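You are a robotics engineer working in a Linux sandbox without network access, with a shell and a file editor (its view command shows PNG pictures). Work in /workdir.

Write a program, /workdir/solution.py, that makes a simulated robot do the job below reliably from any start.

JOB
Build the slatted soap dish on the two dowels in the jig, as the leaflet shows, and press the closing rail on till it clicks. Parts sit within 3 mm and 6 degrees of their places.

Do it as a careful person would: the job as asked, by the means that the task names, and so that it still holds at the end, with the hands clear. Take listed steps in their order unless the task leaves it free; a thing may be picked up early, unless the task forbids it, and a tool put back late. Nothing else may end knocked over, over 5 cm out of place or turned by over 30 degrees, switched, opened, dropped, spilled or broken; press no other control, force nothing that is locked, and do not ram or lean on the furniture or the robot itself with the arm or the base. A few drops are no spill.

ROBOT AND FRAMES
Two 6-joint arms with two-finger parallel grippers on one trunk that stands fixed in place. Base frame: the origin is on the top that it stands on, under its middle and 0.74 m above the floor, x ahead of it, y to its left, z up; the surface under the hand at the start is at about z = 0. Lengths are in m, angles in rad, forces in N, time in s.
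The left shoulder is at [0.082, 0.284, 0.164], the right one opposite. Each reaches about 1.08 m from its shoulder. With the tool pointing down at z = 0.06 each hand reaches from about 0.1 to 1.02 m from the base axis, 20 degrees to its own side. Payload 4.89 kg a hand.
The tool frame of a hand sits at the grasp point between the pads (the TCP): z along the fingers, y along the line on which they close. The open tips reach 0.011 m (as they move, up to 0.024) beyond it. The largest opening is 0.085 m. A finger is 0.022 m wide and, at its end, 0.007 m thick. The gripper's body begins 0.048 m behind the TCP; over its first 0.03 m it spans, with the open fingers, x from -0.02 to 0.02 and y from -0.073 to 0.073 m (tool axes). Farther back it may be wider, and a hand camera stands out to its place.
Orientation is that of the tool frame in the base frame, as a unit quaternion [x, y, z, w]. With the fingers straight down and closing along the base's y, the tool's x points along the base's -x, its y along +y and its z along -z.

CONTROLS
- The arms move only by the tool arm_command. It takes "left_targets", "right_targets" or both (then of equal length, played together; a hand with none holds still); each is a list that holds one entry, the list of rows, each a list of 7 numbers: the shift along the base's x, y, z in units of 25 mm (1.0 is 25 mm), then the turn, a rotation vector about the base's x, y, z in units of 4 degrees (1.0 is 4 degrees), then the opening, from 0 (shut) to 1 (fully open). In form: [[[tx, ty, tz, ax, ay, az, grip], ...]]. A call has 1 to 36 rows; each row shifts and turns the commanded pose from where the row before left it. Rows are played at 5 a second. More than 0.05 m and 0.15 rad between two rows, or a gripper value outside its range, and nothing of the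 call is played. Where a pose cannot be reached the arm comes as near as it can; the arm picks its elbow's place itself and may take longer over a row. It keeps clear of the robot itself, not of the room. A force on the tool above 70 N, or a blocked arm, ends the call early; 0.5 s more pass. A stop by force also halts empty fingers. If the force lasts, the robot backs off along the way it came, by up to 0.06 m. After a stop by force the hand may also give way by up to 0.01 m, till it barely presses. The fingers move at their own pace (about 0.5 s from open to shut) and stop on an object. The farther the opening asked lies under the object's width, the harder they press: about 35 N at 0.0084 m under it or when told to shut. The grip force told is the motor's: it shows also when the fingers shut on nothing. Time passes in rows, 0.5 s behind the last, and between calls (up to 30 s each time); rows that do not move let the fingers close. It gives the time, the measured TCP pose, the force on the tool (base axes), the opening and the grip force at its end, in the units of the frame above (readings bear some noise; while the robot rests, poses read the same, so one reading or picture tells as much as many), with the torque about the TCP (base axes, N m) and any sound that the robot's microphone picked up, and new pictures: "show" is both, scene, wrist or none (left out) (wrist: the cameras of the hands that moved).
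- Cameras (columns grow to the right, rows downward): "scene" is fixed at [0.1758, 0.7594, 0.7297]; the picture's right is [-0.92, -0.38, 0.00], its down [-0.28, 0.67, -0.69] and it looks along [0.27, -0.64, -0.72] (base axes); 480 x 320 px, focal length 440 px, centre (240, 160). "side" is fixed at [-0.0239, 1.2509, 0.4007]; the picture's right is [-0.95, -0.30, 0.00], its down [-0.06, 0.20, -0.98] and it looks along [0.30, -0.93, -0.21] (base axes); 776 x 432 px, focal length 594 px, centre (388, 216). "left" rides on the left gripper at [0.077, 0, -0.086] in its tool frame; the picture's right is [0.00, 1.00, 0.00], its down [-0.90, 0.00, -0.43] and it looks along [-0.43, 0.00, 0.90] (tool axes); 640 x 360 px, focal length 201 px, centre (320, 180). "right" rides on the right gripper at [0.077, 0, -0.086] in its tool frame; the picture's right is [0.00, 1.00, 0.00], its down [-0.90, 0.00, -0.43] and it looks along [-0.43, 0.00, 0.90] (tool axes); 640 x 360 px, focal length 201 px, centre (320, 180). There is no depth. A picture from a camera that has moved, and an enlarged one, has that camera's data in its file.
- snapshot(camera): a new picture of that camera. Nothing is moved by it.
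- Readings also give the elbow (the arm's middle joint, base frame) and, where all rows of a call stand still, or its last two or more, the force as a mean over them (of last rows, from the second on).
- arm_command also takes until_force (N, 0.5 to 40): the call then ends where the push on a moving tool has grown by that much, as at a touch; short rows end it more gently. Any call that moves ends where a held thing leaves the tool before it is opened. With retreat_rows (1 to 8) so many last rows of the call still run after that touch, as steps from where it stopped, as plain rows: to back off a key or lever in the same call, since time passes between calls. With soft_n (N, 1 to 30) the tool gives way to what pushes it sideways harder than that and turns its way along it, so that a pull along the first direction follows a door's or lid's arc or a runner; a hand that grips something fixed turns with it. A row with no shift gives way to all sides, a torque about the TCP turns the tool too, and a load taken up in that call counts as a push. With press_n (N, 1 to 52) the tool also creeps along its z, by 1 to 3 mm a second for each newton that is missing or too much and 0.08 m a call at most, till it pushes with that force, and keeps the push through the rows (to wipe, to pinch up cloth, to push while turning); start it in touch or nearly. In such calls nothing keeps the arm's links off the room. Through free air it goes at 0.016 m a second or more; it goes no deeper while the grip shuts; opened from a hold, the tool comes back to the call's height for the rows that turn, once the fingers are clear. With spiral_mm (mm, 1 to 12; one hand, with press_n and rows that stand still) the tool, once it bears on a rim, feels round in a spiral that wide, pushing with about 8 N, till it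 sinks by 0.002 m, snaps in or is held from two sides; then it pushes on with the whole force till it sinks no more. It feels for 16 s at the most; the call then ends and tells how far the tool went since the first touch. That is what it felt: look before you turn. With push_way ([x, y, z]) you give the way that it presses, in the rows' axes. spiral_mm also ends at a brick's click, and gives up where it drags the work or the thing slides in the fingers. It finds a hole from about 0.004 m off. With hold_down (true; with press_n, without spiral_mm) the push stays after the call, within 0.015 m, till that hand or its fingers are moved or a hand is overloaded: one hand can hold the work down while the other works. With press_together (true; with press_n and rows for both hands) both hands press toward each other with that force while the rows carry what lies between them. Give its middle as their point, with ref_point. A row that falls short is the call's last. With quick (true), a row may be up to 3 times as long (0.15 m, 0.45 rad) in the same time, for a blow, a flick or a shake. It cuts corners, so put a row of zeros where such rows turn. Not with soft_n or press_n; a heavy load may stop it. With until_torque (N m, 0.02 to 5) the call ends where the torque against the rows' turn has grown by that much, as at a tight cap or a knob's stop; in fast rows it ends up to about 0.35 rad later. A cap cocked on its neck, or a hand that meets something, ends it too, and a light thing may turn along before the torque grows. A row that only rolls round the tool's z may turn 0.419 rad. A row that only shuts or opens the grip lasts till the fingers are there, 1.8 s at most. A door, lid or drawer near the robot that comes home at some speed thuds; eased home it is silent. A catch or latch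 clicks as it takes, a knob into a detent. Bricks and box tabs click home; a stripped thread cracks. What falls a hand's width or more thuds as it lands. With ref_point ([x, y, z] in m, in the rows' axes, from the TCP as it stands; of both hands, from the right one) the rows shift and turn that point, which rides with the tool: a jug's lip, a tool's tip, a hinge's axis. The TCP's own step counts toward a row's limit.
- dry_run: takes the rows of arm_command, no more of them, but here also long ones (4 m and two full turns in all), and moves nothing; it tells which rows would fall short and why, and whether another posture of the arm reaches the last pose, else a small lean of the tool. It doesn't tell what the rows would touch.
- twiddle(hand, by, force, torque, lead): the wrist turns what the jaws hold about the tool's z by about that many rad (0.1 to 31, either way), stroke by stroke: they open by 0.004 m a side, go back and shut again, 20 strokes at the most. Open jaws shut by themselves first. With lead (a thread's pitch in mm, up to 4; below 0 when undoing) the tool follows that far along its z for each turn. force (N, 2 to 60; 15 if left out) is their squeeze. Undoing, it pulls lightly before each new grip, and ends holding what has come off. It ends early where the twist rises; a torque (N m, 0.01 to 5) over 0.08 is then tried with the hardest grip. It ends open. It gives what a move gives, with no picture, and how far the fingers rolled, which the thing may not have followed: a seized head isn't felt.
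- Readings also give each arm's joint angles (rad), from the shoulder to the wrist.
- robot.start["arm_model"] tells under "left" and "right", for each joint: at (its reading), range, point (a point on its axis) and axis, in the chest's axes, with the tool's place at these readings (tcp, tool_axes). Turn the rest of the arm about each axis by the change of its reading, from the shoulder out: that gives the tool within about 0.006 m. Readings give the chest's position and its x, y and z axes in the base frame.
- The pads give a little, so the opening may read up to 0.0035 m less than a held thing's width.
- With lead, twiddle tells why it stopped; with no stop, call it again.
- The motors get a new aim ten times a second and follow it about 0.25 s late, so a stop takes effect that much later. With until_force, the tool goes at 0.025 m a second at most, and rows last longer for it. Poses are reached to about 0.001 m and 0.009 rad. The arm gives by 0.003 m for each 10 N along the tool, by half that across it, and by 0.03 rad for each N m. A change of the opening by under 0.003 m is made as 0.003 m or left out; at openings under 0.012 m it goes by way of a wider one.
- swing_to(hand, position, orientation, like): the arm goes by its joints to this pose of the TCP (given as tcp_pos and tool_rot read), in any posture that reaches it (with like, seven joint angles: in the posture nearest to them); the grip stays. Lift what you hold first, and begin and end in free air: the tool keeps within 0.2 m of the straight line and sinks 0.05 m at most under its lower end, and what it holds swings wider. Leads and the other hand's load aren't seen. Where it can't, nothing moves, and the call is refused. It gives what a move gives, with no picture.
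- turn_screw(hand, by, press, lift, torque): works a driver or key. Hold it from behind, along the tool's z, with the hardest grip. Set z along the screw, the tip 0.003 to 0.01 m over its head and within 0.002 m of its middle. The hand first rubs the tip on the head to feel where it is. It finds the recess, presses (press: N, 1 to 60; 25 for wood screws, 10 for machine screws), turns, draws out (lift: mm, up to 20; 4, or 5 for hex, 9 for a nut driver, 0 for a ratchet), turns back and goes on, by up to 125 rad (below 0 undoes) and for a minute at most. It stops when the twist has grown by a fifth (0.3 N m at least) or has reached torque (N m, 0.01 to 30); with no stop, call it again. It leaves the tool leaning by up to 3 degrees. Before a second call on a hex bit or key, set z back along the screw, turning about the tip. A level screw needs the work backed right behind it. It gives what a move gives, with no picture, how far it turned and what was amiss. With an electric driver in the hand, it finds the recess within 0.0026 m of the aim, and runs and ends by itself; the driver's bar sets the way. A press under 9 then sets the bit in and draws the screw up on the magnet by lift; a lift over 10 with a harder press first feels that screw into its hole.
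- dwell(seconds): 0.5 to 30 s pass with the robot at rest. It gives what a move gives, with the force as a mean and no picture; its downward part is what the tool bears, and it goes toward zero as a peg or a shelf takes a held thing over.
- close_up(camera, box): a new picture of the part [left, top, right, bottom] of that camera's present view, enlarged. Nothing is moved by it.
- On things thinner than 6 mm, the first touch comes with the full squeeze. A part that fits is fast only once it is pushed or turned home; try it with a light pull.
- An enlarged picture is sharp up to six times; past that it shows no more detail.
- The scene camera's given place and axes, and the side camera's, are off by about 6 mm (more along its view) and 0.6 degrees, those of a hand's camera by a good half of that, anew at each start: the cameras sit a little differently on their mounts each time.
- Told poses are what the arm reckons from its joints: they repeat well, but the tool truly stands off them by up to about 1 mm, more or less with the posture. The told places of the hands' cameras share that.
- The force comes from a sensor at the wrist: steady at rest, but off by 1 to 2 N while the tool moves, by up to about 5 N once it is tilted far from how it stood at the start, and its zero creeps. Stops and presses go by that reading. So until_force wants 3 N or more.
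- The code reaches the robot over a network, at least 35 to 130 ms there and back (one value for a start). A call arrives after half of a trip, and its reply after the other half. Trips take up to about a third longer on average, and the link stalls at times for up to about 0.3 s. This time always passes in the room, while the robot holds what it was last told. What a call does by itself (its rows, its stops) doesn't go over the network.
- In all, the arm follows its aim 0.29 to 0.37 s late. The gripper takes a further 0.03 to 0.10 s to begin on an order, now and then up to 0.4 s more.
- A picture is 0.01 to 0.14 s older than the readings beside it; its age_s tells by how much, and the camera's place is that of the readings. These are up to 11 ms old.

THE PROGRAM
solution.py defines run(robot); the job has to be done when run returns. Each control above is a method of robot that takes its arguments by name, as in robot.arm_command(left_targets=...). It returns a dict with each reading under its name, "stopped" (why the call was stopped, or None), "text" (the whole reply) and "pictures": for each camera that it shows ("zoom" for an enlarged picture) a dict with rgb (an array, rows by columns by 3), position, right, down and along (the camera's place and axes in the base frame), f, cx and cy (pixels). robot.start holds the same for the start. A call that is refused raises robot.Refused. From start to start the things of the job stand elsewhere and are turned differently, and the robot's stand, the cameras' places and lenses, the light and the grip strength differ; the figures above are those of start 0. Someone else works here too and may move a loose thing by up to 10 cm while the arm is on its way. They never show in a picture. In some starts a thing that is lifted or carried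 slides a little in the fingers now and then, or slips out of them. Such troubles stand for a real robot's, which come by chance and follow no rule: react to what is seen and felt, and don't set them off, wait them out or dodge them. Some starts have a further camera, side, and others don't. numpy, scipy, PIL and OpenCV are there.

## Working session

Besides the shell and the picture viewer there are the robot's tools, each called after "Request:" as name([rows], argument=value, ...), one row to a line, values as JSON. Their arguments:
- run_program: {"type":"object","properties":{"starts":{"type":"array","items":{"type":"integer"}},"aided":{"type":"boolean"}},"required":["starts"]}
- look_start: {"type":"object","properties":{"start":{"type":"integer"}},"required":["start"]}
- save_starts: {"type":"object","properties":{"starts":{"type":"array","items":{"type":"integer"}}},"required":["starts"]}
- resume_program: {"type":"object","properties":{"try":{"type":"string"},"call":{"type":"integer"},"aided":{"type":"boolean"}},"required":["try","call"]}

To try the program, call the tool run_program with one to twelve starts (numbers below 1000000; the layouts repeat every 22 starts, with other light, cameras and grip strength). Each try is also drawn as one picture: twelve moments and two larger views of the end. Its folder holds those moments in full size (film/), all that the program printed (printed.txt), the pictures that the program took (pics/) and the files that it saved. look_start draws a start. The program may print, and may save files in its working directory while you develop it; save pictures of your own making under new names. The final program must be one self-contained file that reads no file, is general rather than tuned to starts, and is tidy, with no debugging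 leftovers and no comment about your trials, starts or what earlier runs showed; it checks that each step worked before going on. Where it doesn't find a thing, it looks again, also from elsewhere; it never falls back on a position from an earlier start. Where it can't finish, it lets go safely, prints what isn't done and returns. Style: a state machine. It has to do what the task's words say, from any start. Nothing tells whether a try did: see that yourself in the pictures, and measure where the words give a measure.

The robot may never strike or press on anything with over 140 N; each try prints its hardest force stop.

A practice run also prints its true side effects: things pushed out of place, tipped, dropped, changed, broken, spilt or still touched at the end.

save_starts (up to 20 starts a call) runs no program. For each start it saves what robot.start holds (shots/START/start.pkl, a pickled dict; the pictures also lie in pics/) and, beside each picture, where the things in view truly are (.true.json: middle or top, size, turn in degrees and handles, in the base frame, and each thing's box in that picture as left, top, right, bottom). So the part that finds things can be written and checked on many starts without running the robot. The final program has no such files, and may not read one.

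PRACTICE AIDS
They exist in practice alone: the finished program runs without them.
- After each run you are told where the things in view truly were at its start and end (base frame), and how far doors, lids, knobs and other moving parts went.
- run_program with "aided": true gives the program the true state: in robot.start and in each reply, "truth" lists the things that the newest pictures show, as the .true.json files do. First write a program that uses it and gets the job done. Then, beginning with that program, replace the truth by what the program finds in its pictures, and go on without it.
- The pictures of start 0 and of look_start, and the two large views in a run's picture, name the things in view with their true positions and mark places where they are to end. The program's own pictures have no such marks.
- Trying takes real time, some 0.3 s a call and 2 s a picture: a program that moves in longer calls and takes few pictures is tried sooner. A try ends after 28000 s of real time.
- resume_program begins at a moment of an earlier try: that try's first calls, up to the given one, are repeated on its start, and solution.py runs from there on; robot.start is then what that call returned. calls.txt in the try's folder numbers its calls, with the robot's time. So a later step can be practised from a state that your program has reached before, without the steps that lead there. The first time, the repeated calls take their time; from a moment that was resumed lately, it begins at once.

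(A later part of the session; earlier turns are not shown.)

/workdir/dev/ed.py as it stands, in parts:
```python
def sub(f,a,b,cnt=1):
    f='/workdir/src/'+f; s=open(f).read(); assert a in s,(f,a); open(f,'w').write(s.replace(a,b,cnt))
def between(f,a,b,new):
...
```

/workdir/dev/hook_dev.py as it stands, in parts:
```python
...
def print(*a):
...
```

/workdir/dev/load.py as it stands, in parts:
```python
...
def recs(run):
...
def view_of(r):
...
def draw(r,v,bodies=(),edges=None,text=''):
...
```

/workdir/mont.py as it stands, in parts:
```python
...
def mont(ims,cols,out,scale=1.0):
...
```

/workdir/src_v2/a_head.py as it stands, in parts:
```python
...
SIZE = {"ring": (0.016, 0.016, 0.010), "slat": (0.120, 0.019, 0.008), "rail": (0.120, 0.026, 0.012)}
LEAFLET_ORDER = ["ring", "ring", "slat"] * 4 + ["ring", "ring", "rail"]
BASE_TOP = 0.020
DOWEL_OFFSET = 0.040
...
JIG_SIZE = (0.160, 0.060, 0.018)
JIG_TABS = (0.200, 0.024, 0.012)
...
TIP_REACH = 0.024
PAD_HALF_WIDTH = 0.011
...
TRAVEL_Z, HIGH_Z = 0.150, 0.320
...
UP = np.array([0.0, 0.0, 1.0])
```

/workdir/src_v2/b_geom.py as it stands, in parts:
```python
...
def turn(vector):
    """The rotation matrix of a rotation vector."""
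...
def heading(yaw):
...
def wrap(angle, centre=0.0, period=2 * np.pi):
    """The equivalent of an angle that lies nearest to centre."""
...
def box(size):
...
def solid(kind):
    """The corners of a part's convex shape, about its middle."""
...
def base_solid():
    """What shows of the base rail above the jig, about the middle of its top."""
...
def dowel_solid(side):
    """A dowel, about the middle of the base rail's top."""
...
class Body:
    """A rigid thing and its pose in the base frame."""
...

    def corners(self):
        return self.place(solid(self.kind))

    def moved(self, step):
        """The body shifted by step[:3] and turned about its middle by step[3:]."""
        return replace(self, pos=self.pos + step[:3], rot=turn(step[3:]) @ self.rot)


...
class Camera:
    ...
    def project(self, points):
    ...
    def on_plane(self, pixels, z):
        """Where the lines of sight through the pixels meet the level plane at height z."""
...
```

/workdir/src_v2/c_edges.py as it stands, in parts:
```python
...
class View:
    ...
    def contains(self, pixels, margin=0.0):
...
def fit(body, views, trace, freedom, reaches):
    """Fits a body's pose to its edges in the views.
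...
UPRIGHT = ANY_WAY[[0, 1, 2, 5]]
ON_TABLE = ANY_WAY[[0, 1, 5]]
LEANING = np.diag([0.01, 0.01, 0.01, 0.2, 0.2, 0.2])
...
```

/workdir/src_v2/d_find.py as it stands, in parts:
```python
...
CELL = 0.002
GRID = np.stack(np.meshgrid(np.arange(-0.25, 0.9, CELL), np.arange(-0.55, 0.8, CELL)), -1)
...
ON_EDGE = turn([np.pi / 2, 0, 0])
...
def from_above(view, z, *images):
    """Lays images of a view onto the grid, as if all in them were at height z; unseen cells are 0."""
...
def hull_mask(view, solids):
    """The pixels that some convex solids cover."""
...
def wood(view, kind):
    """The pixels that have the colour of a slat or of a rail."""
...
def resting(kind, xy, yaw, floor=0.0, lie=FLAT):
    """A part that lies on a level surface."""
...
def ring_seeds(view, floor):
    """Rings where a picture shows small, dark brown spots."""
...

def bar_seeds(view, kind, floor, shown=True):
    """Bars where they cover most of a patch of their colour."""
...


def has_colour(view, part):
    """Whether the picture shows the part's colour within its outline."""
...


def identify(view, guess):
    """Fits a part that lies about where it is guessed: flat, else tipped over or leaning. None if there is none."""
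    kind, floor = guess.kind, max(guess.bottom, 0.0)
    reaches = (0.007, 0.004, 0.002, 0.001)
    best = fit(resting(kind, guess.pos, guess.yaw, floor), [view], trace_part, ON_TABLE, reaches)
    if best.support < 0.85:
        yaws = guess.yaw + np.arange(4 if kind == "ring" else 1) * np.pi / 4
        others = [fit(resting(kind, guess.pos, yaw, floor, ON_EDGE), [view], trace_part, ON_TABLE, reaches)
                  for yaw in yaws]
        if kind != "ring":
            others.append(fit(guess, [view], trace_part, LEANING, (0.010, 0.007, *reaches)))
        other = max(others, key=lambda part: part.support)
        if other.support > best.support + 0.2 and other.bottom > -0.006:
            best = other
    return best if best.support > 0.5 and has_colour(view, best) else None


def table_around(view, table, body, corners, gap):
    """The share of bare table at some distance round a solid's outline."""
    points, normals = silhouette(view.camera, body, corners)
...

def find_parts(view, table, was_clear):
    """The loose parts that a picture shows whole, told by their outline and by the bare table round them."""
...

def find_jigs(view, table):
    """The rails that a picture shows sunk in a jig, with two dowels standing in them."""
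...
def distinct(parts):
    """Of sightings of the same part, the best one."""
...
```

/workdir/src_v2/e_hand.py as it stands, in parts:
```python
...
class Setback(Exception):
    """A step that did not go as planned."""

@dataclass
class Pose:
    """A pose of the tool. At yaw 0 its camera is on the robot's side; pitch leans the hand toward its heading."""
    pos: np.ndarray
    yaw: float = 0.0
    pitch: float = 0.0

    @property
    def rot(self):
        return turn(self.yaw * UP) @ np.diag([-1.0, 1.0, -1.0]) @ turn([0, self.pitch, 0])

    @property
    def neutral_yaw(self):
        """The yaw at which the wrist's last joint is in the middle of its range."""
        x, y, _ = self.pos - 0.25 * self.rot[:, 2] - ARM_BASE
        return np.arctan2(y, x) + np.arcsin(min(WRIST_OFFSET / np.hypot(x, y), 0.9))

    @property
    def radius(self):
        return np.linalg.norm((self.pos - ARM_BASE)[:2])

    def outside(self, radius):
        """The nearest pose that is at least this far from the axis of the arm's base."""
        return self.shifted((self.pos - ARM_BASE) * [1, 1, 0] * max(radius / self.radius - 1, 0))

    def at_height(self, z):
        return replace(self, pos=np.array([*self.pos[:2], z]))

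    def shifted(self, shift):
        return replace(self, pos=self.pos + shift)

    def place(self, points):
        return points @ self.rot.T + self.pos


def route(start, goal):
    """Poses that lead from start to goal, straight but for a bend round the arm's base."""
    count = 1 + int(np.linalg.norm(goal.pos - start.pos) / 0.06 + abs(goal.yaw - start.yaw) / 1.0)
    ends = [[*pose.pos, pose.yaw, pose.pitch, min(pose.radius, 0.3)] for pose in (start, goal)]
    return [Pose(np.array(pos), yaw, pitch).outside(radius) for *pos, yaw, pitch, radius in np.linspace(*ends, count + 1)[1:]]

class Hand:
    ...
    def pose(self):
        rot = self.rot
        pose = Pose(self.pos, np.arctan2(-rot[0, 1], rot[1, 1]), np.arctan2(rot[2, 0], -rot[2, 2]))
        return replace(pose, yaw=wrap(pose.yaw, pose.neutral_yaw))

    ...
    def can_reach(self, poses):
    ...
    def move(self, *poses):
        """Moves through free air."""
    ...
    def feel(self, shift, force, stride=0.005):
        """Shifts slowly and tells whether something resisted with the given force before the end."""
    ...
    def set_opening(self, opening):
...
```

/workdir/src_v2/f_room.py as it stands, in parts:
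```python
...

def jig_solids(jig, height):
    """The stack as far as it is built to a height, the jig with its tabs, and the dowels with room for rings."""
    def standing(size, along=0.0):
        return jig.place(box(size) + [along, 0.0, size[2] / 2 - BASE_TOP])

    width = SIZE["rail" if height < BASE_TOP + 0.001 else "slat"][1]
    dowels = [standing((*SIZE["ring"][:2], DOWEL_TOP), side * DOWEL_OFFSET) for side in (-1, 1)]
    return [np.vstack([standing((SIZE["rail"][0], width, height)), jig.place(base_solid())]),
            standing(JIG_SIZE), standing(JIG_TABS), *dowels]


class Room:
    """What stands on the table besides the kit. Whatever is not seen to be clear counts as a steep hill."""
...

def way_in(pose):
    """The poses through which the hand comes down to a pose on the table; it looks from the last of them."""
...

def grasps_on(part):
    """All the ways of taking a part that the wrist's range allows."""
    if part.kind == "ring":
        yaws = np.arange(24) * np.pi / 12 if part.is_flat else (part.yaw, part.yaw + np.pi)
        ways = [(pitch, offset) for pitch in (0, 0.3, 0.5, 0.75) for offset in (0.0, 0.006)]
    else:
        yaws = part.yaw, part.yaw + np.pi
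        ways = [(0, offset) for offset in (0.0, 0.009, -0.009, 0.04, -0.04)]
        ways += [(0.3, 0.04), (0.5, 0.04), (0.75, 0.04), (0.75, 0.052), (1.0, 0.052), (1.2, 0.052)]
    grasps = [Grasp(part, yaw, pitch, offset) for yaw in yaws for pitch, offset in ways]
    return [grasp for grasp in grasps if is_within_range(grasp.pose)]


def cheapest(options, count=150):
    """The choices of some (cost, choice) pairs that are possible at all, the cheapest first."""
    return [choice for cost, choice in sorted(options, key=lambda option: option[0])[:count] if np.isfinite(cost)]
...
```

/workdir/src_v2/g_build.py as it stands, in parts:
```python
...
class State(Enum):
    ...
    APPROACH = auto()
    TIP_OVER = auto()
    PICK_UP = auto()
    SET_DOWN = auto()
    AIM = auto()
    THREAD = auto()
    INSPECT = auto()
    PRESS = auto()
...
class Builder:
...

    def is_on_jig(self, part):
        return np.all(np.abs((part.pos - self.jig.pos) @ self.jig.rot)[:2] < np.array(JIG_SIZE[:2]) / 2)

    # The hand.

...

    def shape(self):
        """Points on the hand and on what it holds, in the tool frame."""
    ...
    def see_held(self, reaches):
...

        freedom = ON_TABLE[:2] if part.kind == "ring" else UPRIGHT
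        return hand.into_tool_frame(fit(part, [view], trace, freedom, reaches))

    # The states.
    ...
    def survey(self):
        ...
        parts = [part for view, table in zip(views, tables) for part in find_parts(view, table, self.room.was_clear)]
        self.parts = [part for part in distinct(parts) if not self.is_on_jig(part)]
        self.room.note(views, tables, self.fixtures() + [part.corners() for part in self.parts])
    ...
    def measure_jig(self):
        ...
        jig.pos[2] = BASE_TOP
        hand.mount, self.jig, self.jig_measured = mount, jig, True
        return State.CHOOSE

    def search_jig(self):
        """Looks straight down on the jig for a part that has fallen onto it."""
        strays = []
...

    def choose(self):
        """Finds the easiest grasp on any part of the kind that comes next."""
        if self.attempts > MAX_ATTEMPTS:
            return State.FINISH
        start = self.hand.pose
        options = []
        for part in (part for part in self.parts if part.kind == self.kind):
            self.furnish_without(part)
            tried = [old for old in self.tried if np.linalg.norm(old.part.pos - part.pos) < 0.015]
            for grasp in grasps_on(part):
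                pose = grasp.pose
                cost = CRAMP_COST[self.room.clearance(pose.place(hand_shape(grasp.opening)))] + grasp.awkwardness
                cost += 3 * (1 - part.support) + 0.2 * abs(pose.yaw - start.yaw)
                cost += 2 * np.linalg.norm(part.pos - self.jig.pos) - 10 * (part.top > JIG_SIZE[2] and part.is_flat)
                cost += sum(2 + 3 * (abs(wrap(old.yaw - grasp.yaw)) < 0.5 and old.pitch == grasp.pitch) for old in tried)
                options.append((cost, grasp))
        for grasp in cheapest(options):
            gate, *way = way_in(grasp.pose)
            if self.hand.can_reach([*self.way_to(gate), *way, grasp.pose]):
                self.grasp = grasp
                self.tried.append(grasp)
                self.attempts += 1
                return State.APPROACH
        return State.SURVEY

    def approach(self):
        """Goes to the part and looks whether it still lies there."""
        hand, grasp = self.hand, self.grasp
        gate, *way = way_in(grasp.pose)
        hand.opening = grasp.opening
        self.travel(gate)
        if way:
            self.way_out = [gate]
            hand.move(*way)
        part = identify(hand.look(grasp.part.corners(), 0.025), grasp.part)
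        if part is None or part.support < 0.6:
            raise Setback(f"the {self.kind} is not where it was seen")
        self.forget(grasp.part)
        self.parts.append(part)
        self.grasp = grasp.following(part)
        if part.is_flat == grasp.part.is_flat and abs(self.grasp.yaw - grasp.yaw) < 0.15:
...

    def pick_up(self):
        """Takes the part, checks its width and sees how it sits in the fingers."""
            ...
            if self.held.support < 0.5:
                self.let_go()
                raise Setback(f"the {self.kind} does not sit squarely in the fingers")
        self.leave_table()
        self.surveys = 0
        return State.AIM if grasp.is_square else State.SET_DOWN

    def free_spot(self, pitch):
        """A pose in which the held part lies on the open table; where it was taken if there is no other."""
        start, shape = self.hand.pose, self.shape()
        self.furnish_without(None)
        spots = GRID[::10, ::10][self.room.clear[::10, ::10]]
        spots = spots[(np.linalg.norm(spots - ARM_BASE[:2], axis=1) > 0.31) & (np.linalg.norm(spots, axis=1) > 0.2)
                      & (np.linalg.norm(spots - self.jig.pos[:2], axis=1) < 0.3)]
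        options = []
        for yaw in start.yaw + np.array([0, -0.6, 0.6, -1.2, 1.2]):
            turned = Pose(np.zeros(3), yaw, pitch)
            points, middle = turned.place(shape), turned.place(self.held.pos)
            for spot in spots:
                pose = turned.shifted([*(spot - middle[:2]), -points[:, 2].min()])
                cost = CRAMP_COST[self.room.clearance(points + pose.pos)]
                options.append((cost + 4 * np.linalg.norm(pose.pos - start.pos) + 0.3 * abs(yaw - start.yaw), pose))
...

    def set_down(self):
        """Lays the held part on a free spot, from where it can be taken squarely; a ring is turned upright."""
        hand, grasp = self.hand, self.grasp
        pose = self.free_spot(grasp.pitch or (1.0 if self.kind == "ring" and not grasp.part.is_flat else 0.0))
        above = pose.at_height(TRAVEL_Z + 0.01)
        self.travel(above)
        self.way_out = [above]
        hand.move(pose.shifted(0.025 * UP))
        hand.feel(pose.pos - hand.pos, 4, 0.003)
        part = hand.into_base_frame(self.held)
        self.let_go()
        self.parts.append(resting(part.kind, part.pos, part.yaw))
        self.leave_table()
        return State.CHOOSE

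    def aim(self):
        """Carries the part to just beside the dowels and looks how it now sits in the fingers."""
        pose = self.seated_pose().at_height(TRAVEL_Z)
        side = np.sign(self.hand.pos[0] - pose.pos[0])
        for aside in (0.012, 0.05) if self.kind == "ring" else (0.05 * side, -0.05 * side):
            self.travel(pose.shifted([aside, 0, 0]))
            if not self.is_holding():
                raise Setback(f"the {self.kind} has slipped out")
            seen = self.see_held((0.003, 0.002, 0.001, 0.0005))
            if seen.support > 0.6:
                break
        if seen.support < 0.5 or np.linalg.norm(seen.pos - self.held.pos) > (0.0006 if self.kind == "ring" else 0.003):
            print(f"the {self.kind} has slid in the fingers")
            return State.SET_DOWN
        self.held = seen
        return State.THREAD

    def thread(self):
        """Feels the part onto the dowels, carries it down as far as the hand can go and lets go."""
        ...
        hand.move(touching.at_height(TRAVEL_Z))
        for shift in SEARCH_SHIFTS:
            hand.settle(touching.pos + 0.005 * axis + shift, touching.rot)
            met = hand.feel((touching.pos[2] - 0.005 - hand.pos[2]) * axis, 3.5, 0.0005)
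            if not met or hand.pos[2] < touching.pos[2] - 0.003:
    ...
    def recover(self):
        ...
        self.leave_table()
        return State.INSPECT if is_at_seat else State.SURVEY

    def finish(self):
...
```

View /tmp/m.png

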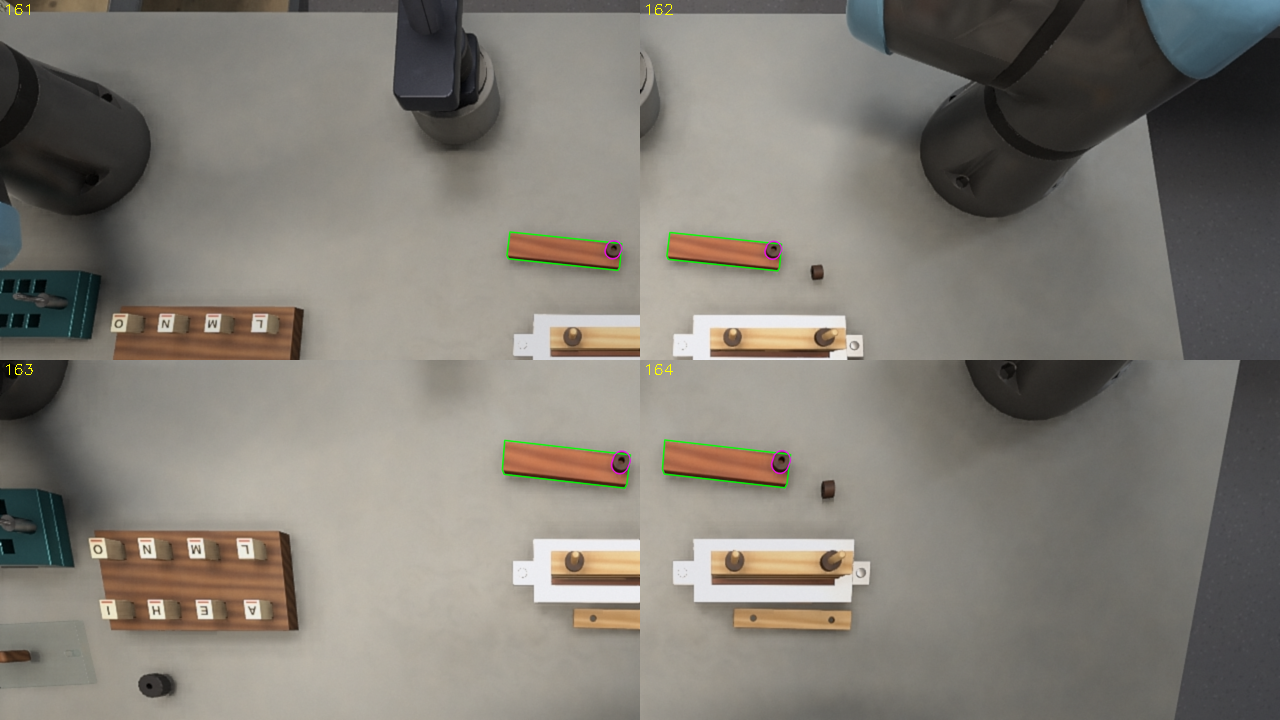

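```bash
cd /workdir; cat dev/ed.py; cat > /tmp/ed1.py <<'E'
exec(open('/workdir/dev/ed.py').read())
B,C,D,F,G=['/workdir/src/'+n+'.py' for n in ('b_geom','c_edges','d_find','f_room','g_build')]
between(B,'''    @property
    def yaw(self):''','''    @property
    def bottom(self):''','''    @property
    def yaw(self):
        """The heading of a bar, or of the hole of a ring that lies on its side."""
        axis = self.rot[:, 2 if self.kind == "ring" and self.is_tipped else 0]
        return np.arctan2(axis[1], axis[0])

    @property
    def is_tipped(self):
        """Whether a ring lies on its side, or a bar on its edge."""
        return abs(self.rot[2, 2]) < 0.5

    @property
    def slopes(self):
        """Whether one end of a bar is clearly higher than the other."""
        return abs(self.rot[2, 0]) > 0.05

    @property
    def lies_level(self):
        """Whether a part lies flat on the table itself."""
        return self.top < SIZE[self.kind][2] + 0.001

''')
sub(B,'''    def corners(self):
        return self.place(solid(self.kind))
''','''    def corners(self):
        return self.place(solid(self.kind))

    def spans(self, points, size):
        """Which points lie over or under a rectangle of some length and width about the body's middle."""
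        return np.all(np.abs((points - self.pos) @ self.rot)[..., :2] < np.divide(size[:2], 2), axis=-1)
''')
between(D,'def bar_seeds(','def has_colour(','''def bar_seeds(view, kind, floor, shown=True, least=0.7):
    """Bars where a patch of their colour is as long as they are, or at least that share of it."""
    length, width, height = SIZE[kind]
    area = length * width / CELL ** 2
    mask = (from_above(view, floor + height / 2, wood(view, kind) & shown)[0] > 0.5).astype(np.uint8)
    _, labels, stats, _ = cv2.connectedComponentsWithStats(mask)
    seeds = []
    for label in np.flatnonzero(np.abs(stats[:, cv2.CC_STAT_AREA] / area - 2.0) < 1.7):
        points = GRID[labels == label]
        while len(points) > 0.3 * area:
            options = []
            for yaw in np.linspace(0, np.pi, 60, endpoint=False):
                local = points @ turn(yaw * UP)[:2, :2]
                across = np.linspace(local[:, 1].min(), local[:, 1].max(), 40)
                weights = np.exp(-2 * ((local[:, 1] - across[:, None]) / width) ** 2).sum(1)
                options.append((weights.max(), yaw, np.abs(local[:, 1] - across[weights.argmax()]) < 0.8 * width))
            _, yaw, taken = max(options, key=lambda option: option[0])
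            way = heading(yaw)[:2]
            hidden = length - np.ptp(points[taken] @ way)
            if -0.35 * length < hidden < (1 - least) * length:
                shifts = (-hidden / 2, hidden / 2) if hidden > 0.015 else (0.0,)
                seeds += [resting(kind, points[taken].mean(0) + shift * way, yaw, floor) for shift in shifts]
            points = points[~taken]
    return seeds


def leaning(view, bar, end, rise):
    """A bar that a picture would show along the same line, but with one end (1 or -1) raised."""
    half = SIZE[bar.kind][0] / 2
    low, high = bar.place([[-end * half, 0, 0], [end * half, 0, 0]])
    x, y, z = view.camera.on_plane(view.camera.project(high), low[2] + rise) - low
    rot = turn(np.arctan2(y, x) * UP) @ turn([0, -np.arctan2(z, np.hypot(x, y)), 0])
    return Body(bar.kind, low + half * rot[:, 0], rot)


''')
between(D,'def identify(','def table_around(','''def identify(view, guess):
    """Fits a part that lies about where it is guessed: flat, else tipped over, else leaning. None if there is none."""
    kind, floor = guess.kind, max(guess.bottom, 0.0)
    flat = resting(kind, guess.pos, guess.yaw, floor)
    yaws = guess.yaw + np.arange(4 if kind == "ring" else 1) * np.pi / 4
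    lies = [(0.0, flat, ON_TABLE)] + [(0.15, resting(kind, guess.pos, yaw, floor, ON_EDGE), ON_TABLE) for yaw in yaws]
    if kind != "ring":
        seeds = [guess] + [leaning(view, flat, end, rise) for end in (-1, 1) for rise in (0.02, 0.05)]
        lies += [(0.2, seed, LEANING) for seed in seeds]
    best, best_score = None, 0.5
    for handicap, seed, freedom in lies:
        if best_score < 1 - handicap:
            part = fit(seed, [view], trace_part, freedom, (0.010, 0.007, 0.004, 0.002, 0.001))
            if part.support - handicap > best_score and part.bottom > -0.008 and has_colour(view, part):
                best, best_score = part, part.support - handicap
    return best


''')
between(D,'def find_parts(','def find_jigs(','''def rings_on(view, body, size, floor):
    """The rings that lie on a level rectangle about a body's middle."""
    rings = [identify(view, seed) for seed in ring_seeds(view, floor) if body.spans(seed.pos, size)]
    return [ring for ring in rings if ring and ring.support > 0.65]


def find_parts(view, table, was_clear):
    """The loose parts that a picture shows whole, told by their outline and by the bare table round them."""
    parts = []
    for seed in ring_seeds(view, 0.0) + bar_seeds(view, "slat", 0.0) + bar_seeds(view, "rail", 0.0):
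        part = identify(view, seed) if table_around(view, table, seed, solid(seed.kind), 0.010) > 0.3 else None
        if part is None or not view.contains(view.camera.project(part.corners()), 1).all():
            continue
        evidence = part.support + table_around(view, table, part, solid(part.kind), 0.010)
        if evidence > (1.3 if was_clear(part.corners()) else 1.45 if part.lies_level else 1.7):
            parts.append(part)
    bars = [part for part in parts if part.kind != "ring" and part.lies_level]
    return parts + [ring for bar in bars for ring in rings_on(view, bar, SIZE[bar.kind], bar.top)]


def find_strays(view, kind, jig, stack):
    """The parts of a kind that lie on or against the jig, or on the stack in it."""
    if kind == "ring":
        rings = rings_on(view, jig, JIG_SIZE, JIG_SIZE[2]) + rings_on(view, jig, SIZE["rail"], stack[:, 2].max())
        dowels = jig.place([[side * DOWEL_OFFSET, 0, 0] for side in (-1, 1)])
        return [ring for ring in rings if np.linalg.norm((dowels - ring.pos)[:, :2], axis=1).min() > 0.009]
    seeds = [seed for floor in (0.0, JIG_SIZE[2], stack[:, 2].max())
             for seed in bar_seeds(view, kind, floor, ~hull_mask(view, [stack]), 0.35)
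             if jig.spans(seed.pos, JIG_SIZE if floor else (0.32, 0.2))]
    bars = [bar for bar in (identify(view, seed) for seed in seeds) if bar and bar.support > 0.6]
    return [bar for bar in bars if not jig.spans(bar.corners(), np.add(SIZE["rail"], 0.016)).all()]


''')
between(F,'def jig_solids(','class Room:','''def jig_solids(jig, height):
    """The stack as far as it is built to a height, the jig with its tabs, the next two rings and the dowels."""
    def standing(length, width, top, along=0.0):
        return jig.place(box((length, width, top)) + [along, 0.0, top / 2 - BASE_TOP])

    length, width, _ = SIZE["rail" if height < BASE_TOP + 0.001 else "slat"]
    rings = [standing(*SIZE["ring"][:2], height + SIZE["ring"][2], side * DOWEL_OFFSET) for side in (-1, 1)]
    return [np.vstack([standing(length, width, height), jig.place(base_solid())]),
            standing(*JIG_SIZE), standing(*JIG_TABS), *rings, *(jig.place(dowel_solid(side)) for side in (-1, 1))]


''')
between(F,'''@dataclass
class Grasp:''','def way_in(','''@dataclass
class Grasp:
    """A way to take a part: the hand's yaw and pitch, and how far ahead of the part's middle the pads close."""
    part: Body
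    yaw: float
    pitch: float = 0.0
    offset: float = 0.0

    @property
    def width(self):
        return np.ptp(self.part.corners() @ heading(self.yaw + np.pi / 2))

    @property
    def opening(self):
        return round(self.width + 0.013, 3)

    @property
    def is_square(self):
        """Whether the part can go onto the dowels as it is held."""
        return self.part.lies_level and self.pitch == 0 and abs(self.offset) < 0.012

    @property
    def awkwardness(self):
        part = self.part
        cost = 4 * (not self.is_square) + 3 * self.pitch + 4 * abs(self.offset) / SIZE[part.kind][0]
        if part.kind == "ring":
            return cost + 3 * part.is_tipped * abs(np.sin(self.yaw - part.yaw))
        return cost + 200 * self.offset * part.rot[2, 0] * np.cos(self.yaw - part.yaw)

    @property
    def pose(self):
        """The pose in which the pads' lower corners are just above what the part lies on."""
        pose = Pose(self.part.pos + self.offset * heading(self.yaw), self.yaw, self.pitch)
        pose = pose.at_height(max(self.part.bottom, 0.0) + 0.002 + PAD_HALF_WIDTH * np.sin(self.pitch))
        return pose.shifted(-TIP_REACH * pose.rot[:, 2]).unwound()

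    def needs(self):
        """The points at which the hand needs room."""
        return self.pose.place(hand_shape(self.opening))

    def following(self, part):
        """The same grasp on the part as it is now seen."""
        turned = 0.0 if part.kind == "ring" else wrap(part.yaw - self.part.yaw, 0.0, np.pi)
        return replace(self, part=part, yaw=self.yaw + turned)


@dataclass
class Drag(Grasp):
    """A way to draw a bar sideways, with the shut fingertips on its top, out of a place too tight to grasp it in."""
    opening = 0.0
    is_square = False

    @property
    def awkwardness(self):
        return 12 + 200 * abs(self.offset)

    @property
    def pose(self):
        pose = Pose(self.part.pos + self.offset * heading(self.yaw), self.yaw)
        return pose.at_height(self.part.top + TIP_REACH).unwound()

    @property
    def pull(self):
        return 0.03 * np.sign(self.offset) * heading(self.yaw)

    def needs(self):
        return np.vstack([super().needs(), super().needs() + self.pull])


''')
between(F,'def grasps_on(','def cheapest(','''def grasps_on(part):
    """All the ways of getting at a part that the wrist's range allows."""
    if part.kind == "ring":
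        yaws, drags = np.arange(24) * np.pi / 12, []
        ways = [(pitch, offset) for pitch in (0, 0.15, 0.3, 0.5, 0.75) for offset in (0.0, 0.0075)]
    else:
        yaws = part.yaw, part.yaw + np.pi
        drags = [Drag(part, yaw + np.pi / 2, 0, offset) for yaw in yaws for offset in (0.006, -0.006, 0.011, -0.011)]
        ways = [(0, offset) for offset in (0.0, 0.009, -0.009, 0.04, -0.04, 0.055, -0.055)]
        ways += [(0.3, 0.04), (0.5, 0.04), (0.75, 0.04), (0.75, 0.052), (1.0, 0.052), (1.2, 0.052)]
    grasps = [Grasp(part, yaw, pitch, offset) for yaw in yaws for pitch, offset in ways]
    return [grasp for grasp in grasps + drags if is_within_range(grasp.pose)]


''')
E_='/workdir/src/e_hand.py'
sub(E_,'''    def outside(self, radius):''','''    def unwound(self):
        """The same pose, with its yaw told within the wrist's range."""
        return replace(self, yaw=wrap(self.yaw, self.neutral_yaw))

    def outside(self, radius):''')
sub(E_,'''        pose = Pose(self.pos, np.arctan2(-rot[0, 1], rot[1, 1]), np.arctan2(rot[2, 0], -rot[2, 2]))
        return replace(pose, yaw=wrap(pose.yaw, pose.neutral_yaw))''','''        return Pose(self.pos, np.arctan2(-rot[0, 1], rot[1, 1]), np.arctan2(rot[2, 0], -rot[2, 2])).unwound()''')
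E
python3 /tmp/ed1.py
```

```text
def sub(f,a,b,cnt=1):
    f='/workdir/src/'+f; s=open(f).read(); assert a in s,(f,a); open(f,'w').write(s.replace(a,b,cnt))
def between(f,a,b,new):
    f='/workdir/src/'+f; s=open(f).read(); i=s.index(a); j=s.index(b,i) if b else len(s); open(f,'w').write(s[:i]+new+s[j:])Traceback (most recent call last):
  File "/tmp/ed1.py", line 3, in <module>
    between(B,'''    @property
    ~~~~~~~^^^^^^^^^^^^^^^^^^^
        def yaw(self):''','''    @property
        ^^^^^^^^^^^^^^^^^^^^^^^^^^^^^^^^^^
    ...<20 lines>...
    
    
    ''')
    ^^^^
  File "<string>", line 4, in between
FileNotFoundError: [Errno 2] No such file or directory: '/workdir/src//workdir/src/b_geom.py'
```

```bash
cd /workdir; sed -i "s#'/workdir/src/'+n+'.py'#n+'.py'#; s#E_='/workdir/src/e_hand.py'#E_='e_hand.py'#" /tmp/ed1.py; python3 /tmp/ed1.py; cat > /tmp/ed2.py <<'E'
exec(open('/workdir/dev/ed.py').read())
G='g_build.py'; D='d_find.py'
sub(D,'''    return parts + [ring for bar in bars for ring in rings_on(view, bar, SIZE[bar.kind], bar.top)]
''','''    parts = [part for part in parts if part.kind != "ring" or not any(bar.spans(part.pos, SIZE[bar.kind]) for bar in bars)]
    return parts + [ring for bar in bars for ring in rings_on(view, bar, SIZE[bar.kind], bar.top)]
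''')
sub(G,'''    TIP_OVER = auto()
    PICK_UP = auto()
    SET_DOWN = auto()
    AIM = auto()
    THREAD = auto()
''','''    DRAG = auto()
    PICK_UP = auto()
    SET_DOWN = auto()
    TIP_OVER = auto()
    AIM = auto()
    THREAD = auto()
    TAMP = auto()
''')
between(G,'    def is_on_jig(','    # The hand.','''    def expect(self, part, shift=0.0):
        """Notes that a part should now lie flat on the table, shifted from where it was."""
        self.forget(part)
        self.parts.append(resting(part.kind, part.pos + shift, part.yaw))

''')
sub(G,'''        freedom = ON_TABLE[:2] if part.kind == "ring" else UPRIGHT
        return hand.into_tool_frame(fit(part, [view], trace, freedom, reaches))
''','''        seen = fit(part, [view], trace, ON_TABLE[:2] if part.kind == "ring" else UPRIGHT, reaches)
        if part.kind != "ring":
            pivoted = fit(part, [view], trace, [*UPRIGHT, [0, 0, 0, *(0.1 * hand.rot[:, 1])]], (0.007, *reaches))
            if pivoted.slopes and pivoted.support > seen.support + 0.08:
                seen = pivoted
        return hand.into_tool_frame(seen)
''')
sub(G,"if not self.is_on_jig(part)]","if not self.jig.spans(part.pos, JIG_SIZE)]")
sub(G,'''        hand.mount, self.jig, self.jig_measured = mount, jig, True
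        return State.CHOOSE
''','''        hand.mount, self.jig, self.jig_measured = mount, jig, True
        self.room.clear[:] = False
        self.surveys = 0
        return State.SURVEY
''')
between(G,'    def choose(self):','    def pick_up(self):','''    def choose(self):
        """Finds the easiest grasp on any part of the kind that comes next; one that lies on the jig goes first."""
        if self.attempts > MAX_ATTEMPTS:
            return State.FINISH
        start = self.hand.pose
        options = []
        for part in (part for part in self.parts if part.kind == self.kind):
            self.furnish_without(part)
            tried = [old for old in self.tried if np.linalg.norm(old.part.pos - part.pos) < 0.015]
            effort = 3 * (1 - part.support) + 2 * np.linalg.norm(part.pos - self.jig.pos) + 2 * len(tried)
            effort -= 20 * self.jig.spans(part.corners(), JIG_SIZE).any()
            for grasp in grasps_on(part):
                cost = effort + grasp.awkwardness + CRAMP_COST[self.room.clearance(grasp.needs())]
                cost += 3 * sum(abs(wrap(old.yaw - grasp.yaw)) < 0.5 and old.pitch == grasp.pitch for old in tried)
                options.append((cost + 0.2 * abs(grasp.pose.yaw - start.yaw), grasp))
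        for grasp in cheapest(options):
            self.furnish_without(grasp.part)
            gate, *way = way_in(grasp.pose)
            if self.hand.can_reach([*self.way_to(gate), *way, grasp.pose]):
                self.grasp = grasp
                self.tried.append(grasp)
                self.attempts += 1
                return State.APPROACH
        return State.SURVEY

    def approach(self):
        """Goes to the part and looks whether it still lies there, and as it was thought to."""
        hand, plan = self.hand, self.grasp
        gate, *way = way_in(plan.pose)
        hand.opening = plan.opening
        self.travel(gate)
        if way:
            self.way_out = [gate]
            hand.move(*way)
        part = identify(hand.look(plan.part.corners(), 0.025), plan.part)
        if part is None or part.support < 0.6:
            raise Setback(f"the {self.kind} is not where it was seen")
        self.forget(plan.part)
        self.parts.append(part)
        self.grasp = plan.following(part)
        lies_alike = (part.is_tipped, part.slopes) == (plan.part.is_tipped, plan.part.slopes)
        if lies_alike and abs(self.grasp.yaw - plan.yaw) < 0.15 and self.room.clearance(self.grasp.needs()):
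            return State.DRAG if isinstance(plan, Drag) else State.PICK_UP
        self.tried.pop()
        self.leave_table()
        return State.CHOOSE

    def drag(self):
        """Bears lightly on a bar with the shut fingertips and draws it into the open."""
        hand, drag = self.hand, self.grasp
        hand.move(drag.pose.shifted(0.012 * UP))
        if not hand.feel(-0.018 * UP, 3, 0.001):
            raise Setback(f"the fingertips find no {self.kind}")
        hand.feel(drag.pull, 15, 0.003)
        self.expect(drag.part, drag.pull)
        self.leave_table()
        return State.CHOOSE

''')
sub(G,"        return State.AIM if grasp.is_square else State.SET_DOWN","        return State.AIM if grasp.is_square and not self.held.slopes else State.SET_DOWN")
between(G,'    def set_down(self):','    def aim(self):','''    def set_down(self):
        """Lays the held part on a free spot, from where it can be taken squarely; a ring is turned upright."""
        hand, grasp = self.hand, self.grasp
        is_held_by_rim = self.kind == "ring" and grasp.part.is_tipped and self.held_width > 0.013
        pose = self.free_spot(grasp.pitch + (1.0 if is_held_by_rim and grasp.pitch < 0.2 else 0.0))
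        above = pose.at_height(TRAVEL_Z + 0.01)
        self.travel(above)
        self.way_out = [above]
        hand.move(pose.shifted(0.025 * UP))
        hand.feel(pose.pos - hand.pos, 4, 0.003)
        part = hand.into_base_frame(self.held)
        self.let_go()
        if self.kind != "ring" and part.is_tipped:
            self.grasp = replace(grasp, part=part)
            return State.TIP_OVER
        self.expect(part)
        self.leave_table()
        return State.CHOOSE

    def tip_over(self):
        """Pushes the bar that stands on its edge between the open fingers over onto its face."""
        hand, bar = self.hand, self.grasp.part
        _, width, height = SIZE[bar.kind]
        hand.move(hand.pose.shifted((width - 0.006) * UP))
        hand.feel(0.02 * hand.rot[:, 1], 6, 0.003)
        self.expect(bar, (width + height) / 2 * hand.rot[:, 1])
        self.leave_table()
        return State.CHOOSE

''')
between(G,'''        if seen.support < 0.5 or np.linalg''','    def thread(self):','''        slid = np.linalg.norm(seen.pos - self.held.pos) > (0.0006 if self.kind == "ring" else 0.003)
        if seen.support > 0.5:
            self.held = seen
        if slid or seen.slopes or seen.support <= 0.5:
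            print(f"the {self.kind} has slid in the fingers")
            return State.SET_DOWN
        return State.THREAD

''')
sub(G,'''        for shift in SEARCH_SHIFTS:
''','''        for shift in SEARCH_SHIFTS:
            self.check_grip()
''')
sub(G,'''            if not self.is_holding():
                raise Setback(f"the {self.kind} has slipped out")
''','''            self.check_grip()
''')
sub(G,'''    def shape(self):''','''    def check_grip(self):
        if not self.is_holding():
            raise Setback(f"the {self.kind} has slipped out")

    def shape(self):''')
sub(G,'''        self.let_go()
        self.leave_table()
        return State.INSPECT

''','''        self.let_go()
        self.leave_table()
        return State.TAMP if self.kind == "slat" else State.INSPECT

    def tamp(self):
        """Pushes a slat home with the shut fingertips, which also tells whether it lies as high as it should."""
        hand, seat = self.hand, self.seat
        home = seat.top + TIP_REACH
        above = Pose(seat.pos, seat.yaw).at_height(TRAVEL_Z)
        hand.opening = 0.0
        hand.move(above)
        is_home = hand.feel((home - 0.006 - hand.pos[2]) * UP, 10) and hand.pos[2] < home + 0.003
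        hand.move(above)
        hand.set_opening(0.03)
        if is_home:
            return State.INSPECT
        print("the fingertips find no slat in its place")
        return State.SURVEY

''')
sub(G,'''        return State.INSPECT if is_at_seat else State.SURVEY
''','''        if not is_at_seat:
            return State.SURVEY
        return State.TAMP if self.kind == "slat" else State.INSPECT
''')
E
python3 /tmp/ed2.py; grep -n "is_flat" -r src dev/hook_*; ./mk.sh dev
cat > dev/t_str.py <<'E'
exec(open('dev/load.py').read())
def bb(p): return '%s %s yaw %.0f slope %.0f %s bottom %.1f sup %.2f'%(p.kind,np.round(p.pos*1e3),np.degrees(p.yaw),np.degrees(np.arcsin(p.rot[2,0])),'TIPPED' if p.is_tipped else '',p.bottom*1e3,p.support)
ims=[]
for a in sys.argv[1:]:
    run,i=a.split(':'); R=recs(run); r=R[int(i)]; v=view_of(r); st=r['state']; step=st['step']; kind=LEAFLET_ORDER[step]
    h=BASE_TOP+step//3*0.018; t=time.time()
    if st['name']=='search_jig': S=distinct(find_strays(v,kind,st['jig'],jig_solids(st['jig'],h)[0]))
    else: S=[p for p in [identify(v,st['part'])] if p]
    print(a,'%.1fs'%(time.time()-t),[bb(p) for p in S]); ims.append(draw(r,v,S,text=a))
mont(ims,2 if len(ims)<7 else 3,'/tmp/m.png',1.0 if len(ims)<7 else .66)
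E
python3 dev/t_str.py 016_start8:{86,87,102,103} 016_start7:{54,64,65}; grep -A2 "== approach step 5" runs/016_start12/log.txt | grep pic | head -8
```

```text
1481 solution.py
016_start8:86 1.6s ['ring [309. 177.  26.] yaw -109 slope 0 TIPPED bottom 18.0 sup 0.94', 'ring [348. 200.  23.] yaw -2 slope 0  bottom 18.0 sup 0.75']
016_start8:87 2.1s ['ring [309. 177.  26.] yaw -108 slope 0 TIPPED bottom 18.0 sup 0.97', 'ring [348. 201.  23.] yaw -2 slope 0  bottom 18.0 sup 0.67']
016_start8:102 1.0s ['slat [284. 213.   4.] yaw 91 slope 0  bottom 0.0 sup 0.84']
016_start8:103 1.0s ['slat [284. 212.   4.] yaw 91 slope 0  bottom 0.0 sup 0.83']
016_start7:54 0.1s ['slat [413. 134.   4.] yaw 81 slope 0  bottom 0.0 sup 0.88']
016_start7:64 0.7s ['slat [223. 251.   4.] yaw 40 slope 0  bottom 0.0 sup 0.99']
016_start7:65 0.8s ['slat [222. 251.   4.] yaw 40 slope 0  bottom 0.0 sup 0.98']
  #179 pic 57
  #201 pic 65
  #208 pic 66
  #222 pic 73
  #235 pic 74
  #238 pic 75
  #251 pic 76
  #254 pic 77
```

View /tmp/m.png

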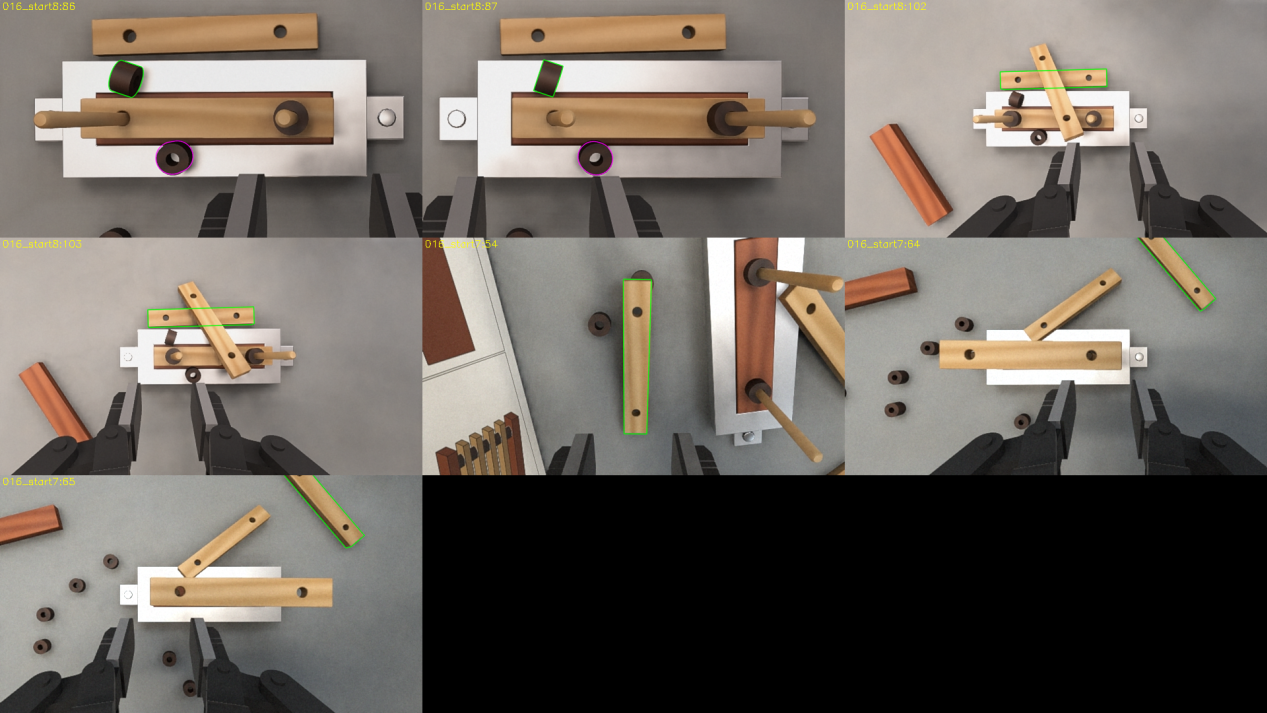

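```bash
cd /workdir; cat > /tmp/t.py <<'E'
exec(open('dev/load.py').read())
def bb(p): return '%s yaw %.0f slope %.0f %s bottom %.1f sup %.2f'%(np.round(p.pos*1e3),np.degrees(p.yaw),np.degrees(np.arcsin(p.rot[2,0])),'TIPPED' if p.is_tipped else '',p.bottom*1e3,p.support)
ims=[]
for run,i in (('016_start8',102),('016_start8',103),('016_start7',64)):
    R=recs(run); r=R[i]; v=view_of(r); st=r['state']; h=BASE_TOP+st['step']//3*0.018; stack=jig_solids(st['jig'],h)[0]
    seeds=bar_seeds(v,'slat',0,~hull_mask(v,[stack]),0.35)
    im=draw(r,v,seeds); m=wood(v,'slat')&~hull_mask(v,[stack]); im[m]=im[m]*.5+[120,0,0]; ims.append(im)
    for s in seeds:
        print(i,'seed',bb(s))
        if abs(np.sin(s.yaw))<.8:
          for end in(-1,1):
            for rise in (.02,.05):
                l=leaning(v,s,end,rise); p=fit(l,[v],trace_part,LEANING,(0.010, 0.007, 0.004, 0.002, 0.001)); print('     ',bb(l),'->',bb(p),has_colour(v,p))
mont(ims,2,'/tmp/m.png',1.0)
E
python3 /tmp/t.py
```

```text
102 seed [284. 212.   4.] yaw 90 slope 0  bottom 0.0 sup 1.00
102 seed [258. 199.   4.] yaw 21 slope 0  bottom 0.0 sup 1.00
      [259. 201.  15.] yaw -160 slope 10  bottom 0.1 sup 0.00 -> [262. 203.  21.] yaw -157 slope -12  bottom 4.8 sup 0.34 True
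      [264. 206.  32.] yaw -163 slope 28  bottom 0.5 sup 0.00 -> [268. 207.  27.] yaw -157 slope -10  bottom 13.1 sup 0.31 True
      [257. 200.  14.] yaw 22 slope 9  bottom 0.1 sup 0.00 -> [260. 202.  20.] yaw 24 slope 16  bottom -1.5 sup 0.33 True
      [253. 201.  26.] yaw 24 slope 22  bottom 0.3 sup 0.00 -> [261. 202.  18.] yaw 28 slope 36  bottom -21.8 sup 0.39 True
102 seed [298. 215.   4.] yaw 21 slope 0  bottom 0.0 sup 1.00
      [298. 216.  15.] yaw -160 slope 10  bottom 0.1 sup 0.00 -> [294. 217.  32.] yaw -157 slope -13  bottom 13.3 sup 0.48 True
      [303. 220.  31.] yaw -163 slope 26  bottom 0.4 sup 0.00 -> [294. 217.  32.] yaw -156 slope -14  bottom 12.6 sup 0.47 True
      [297. 216.  14.] yaw 22 slope 10  bottom 0.1 sup 0.00 -> [297. 220.  40.] yaw 27 slope 30  bottom 5.2 sup 0.62 True
      [292. 216.  27.] yaw 24 slope 23  bottom 0.3 sup 0.00 -> [297. 220.  40.] yaw 27 slope 30  bottom 5.2 sup 0.61 True
103 seed [284. 213.   4.] yaw 90 slope 0  bottom 0.0 sup 1.00
103 seed [265. 206.   4.] yaw 33 slope 0  bottom 0.0 sup 1.00
      [267. 205.  14.] yaw -144 slope 10  bottom 0.1 sup 0.00 -> [268. 204.  19.] yaw -152 slope -16  bottom -3.5 sup 0.45 True
      [274. 204.  30.] yaw -140 slope 26  bottom 0.4 sup 0.00 -> [274. 205.  26.] yaw -153 slope -19  bottom 0.5 sup 0.43 True
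      [266. 204.  14.] yaw 31 slope 10  bottom 0.1 sup 0.00 -> [270. 205.  18.] yaw 28 slope 17  bottom -4.7 sup 0.48 True
      [264. 198.  28.] yaw 27 slope 23  bottom 0.3 sup 0.00 -> [262. 199.  19.] yaw 26 slope 27  bottom -13.1 sup 0.41 True
103 seed [291. 223.   4.] yaw 33 slope 0  bottom 0.0 sup 1.00
      [293. 221.  14.] yaw -145 slope 10  bottom 0.1 sup 0.00 -> [297. 220.  23.] yaw -153 slope -22  bottom -4.9 sup 0.66 True
      [299. 221.  29.] yaw -140 slope 25  bottom 0.4 sup 0.00 -> [300. 225.  12.] yaw -147 slope 9  bottom -5.1 sup 0.46 True
      [292. 220.  14.] yaw 31 slope 10  bottom 0.1 sup 0.00 -> [297. 220.  24.] yaw 26 slope 22  bottom -4.1 sup 0.67 True
      [290. 215.  29.] yaw 26 slope 24  bottom 0.4 sup 0.00 -> [297. 219.  28.] yaw 26 slope 24  bottom -1.7 sup 0.68 True
64 seed [230. 257.   4.] yaw 42 slope 0  bottom 0.0 sup 1.00
      [234. 254.  14.] yaw -133 slope 10  bottom 0.1 sup 0.00 -> [221. 255.  -4.] yaw -138 slope 4  bottom -13.0 sup 0.99 True
      [243. 252.  29.] yaw -125 slope 25  bottom 0.4 sup 0.00 -> [224. 249.   9.] yaw -138 slope 2  bottom 0.1 sup 0.98 True
      [232. 252.  14.] yaw 37 slope 10  bottom 0.1 sup 0.00 -> [221. 254.  -2.] yaw 42 slope -3  bottom -11.1 sup 0.99 True
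      [233. 244.  28.] yaw 30 slope 24  bottom 0.3 sup 0.00 -> [224. 249.  10.] yaw 41 slope -2  bottom 0.7 sup 0.98 True
```

View /tmp/m.png

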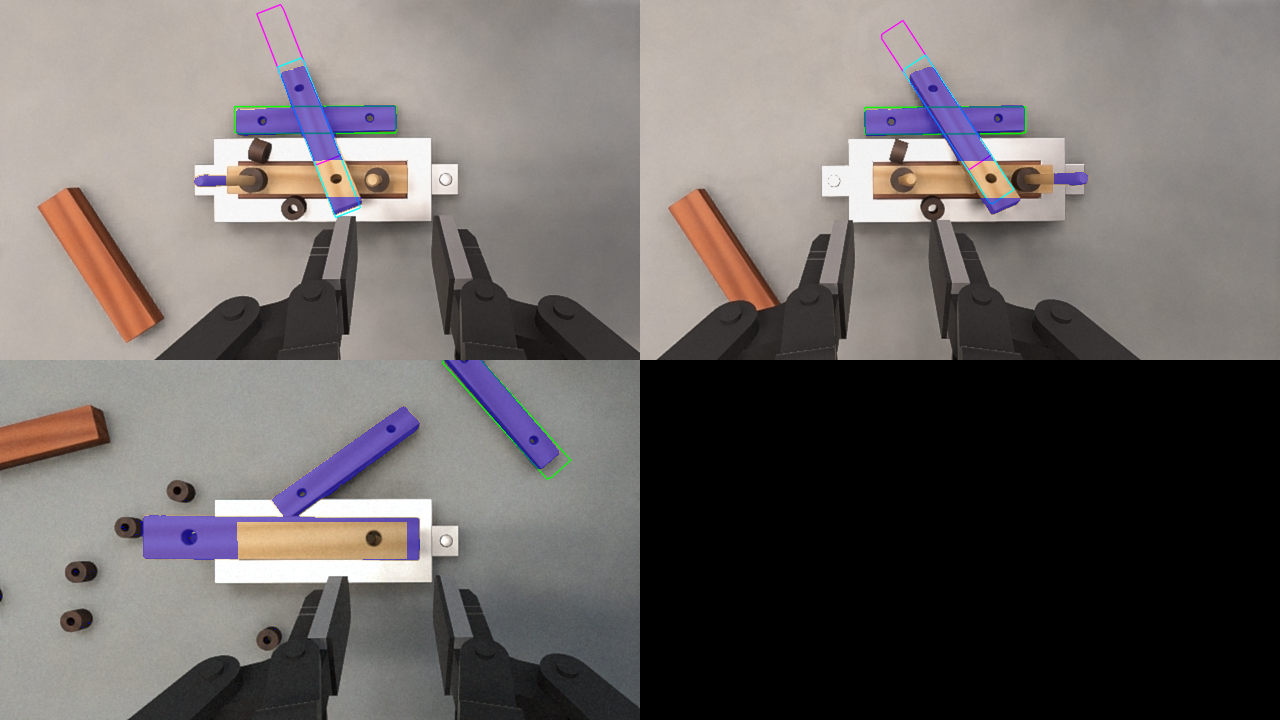

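```bash
cd /workdir; cat > /tmp/ed3.py <<'E'
exec(open('/workdir/dev/ed.py').read())
G='g_build.py'; D='d_find.py'
between(D,'    best, best_score = None, 0.5','def table_around(','''    best, best_score = None, 0.0
    for handicap, seed, freedom in lies:
        if best_score < 1 - handicap:
            part = fit(seed, [view], trace_part, freedom, (0.010, 0.007, 0.004, 0.002, 0.001))
            if freedom is LEANING and abs(part.bottom) < 0.012:
                part.pos = view.camera.on_plane(view.camera.project(part.pos), part.pos[2] - part.bottom)
            if part.support > max(0.55, best_score + handicap) and part.bottom > -0.001 and has_colour(view, part):
                best, best_score = part, part.support - handicap
    return best


''')
sub(D,"ring.support > 0.65]","ring.support > 0.6]")
sub(D,'''    bars = [bar for bar in (identify(view, seed) for seed in seeds) if bar and bar.support > 0.6]
    return [bar for bar in bars if not jig''','''    bars = [identify(view, seed) for seed in seeds]
    return [bar for bar in bars if bar and not jig''')
sub(G,"if part is None or part.support < 0.6:","if part is None:")
E
python3 /tmp/ed3.py; python3 dev/t_str.py 016_start8:{102,103,110,118} 016_start12:{65,66,73,74,75}
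```

```text
016_start8:102 0.9s ['slat [284. 213.   4.] yaw 91 slope 0  bottom 0.0 sup 0.84', 'slat [297. 219.  35.] yaw 27 slope 30  bottom -0.0 sup 0.62']
016_start8:103 1.0s ['slat [284. 212.   4.] yaw 91 slope 0  bottom 0.0 sup 0.83', 'slat [297. 219.  30.] yaw 26 slope 24  bottom 0.0 sup 0.68']
016_start8:110 1.3s ['slat [284. 213.   4.] yaw 91 slope 0  bottom 0.0 sup 0.85', 'slat [296. 219.  34.] yaw 27 slope 29  bottom 0.0 sup 0.64']
016_start8:118 1.3s ['slat [284. 213.   4.] yaw 91 slope 0  bottom 0.0 sup 0.85', 'slat [296. 219.  35.] yaw 27 slope 29  bottom 0.0 sup 0.64']
016_start12:65 0.3s ['slat [ 92. 127.   9.] yaw 97 slope 0 TIPPED bottom 0.0 sup 0.95']
016_start12:66 0.3s []
016_start12:73 0.3s ['slat [324. 180.  10.] yaw 92 slope 0 TIPPED bottom 0.0 sup 0.94']
016_start12:74 0.1s ['slat [350. 190.   9.] yaw 92 slope 0 TIPPED bottom 0.0 sup 0.95']
016_start12:75 0.4s ['slat [350. 190.  10.] yaw 92 slope 0 TIPPED bottom 0.0 sup 0.94']
```

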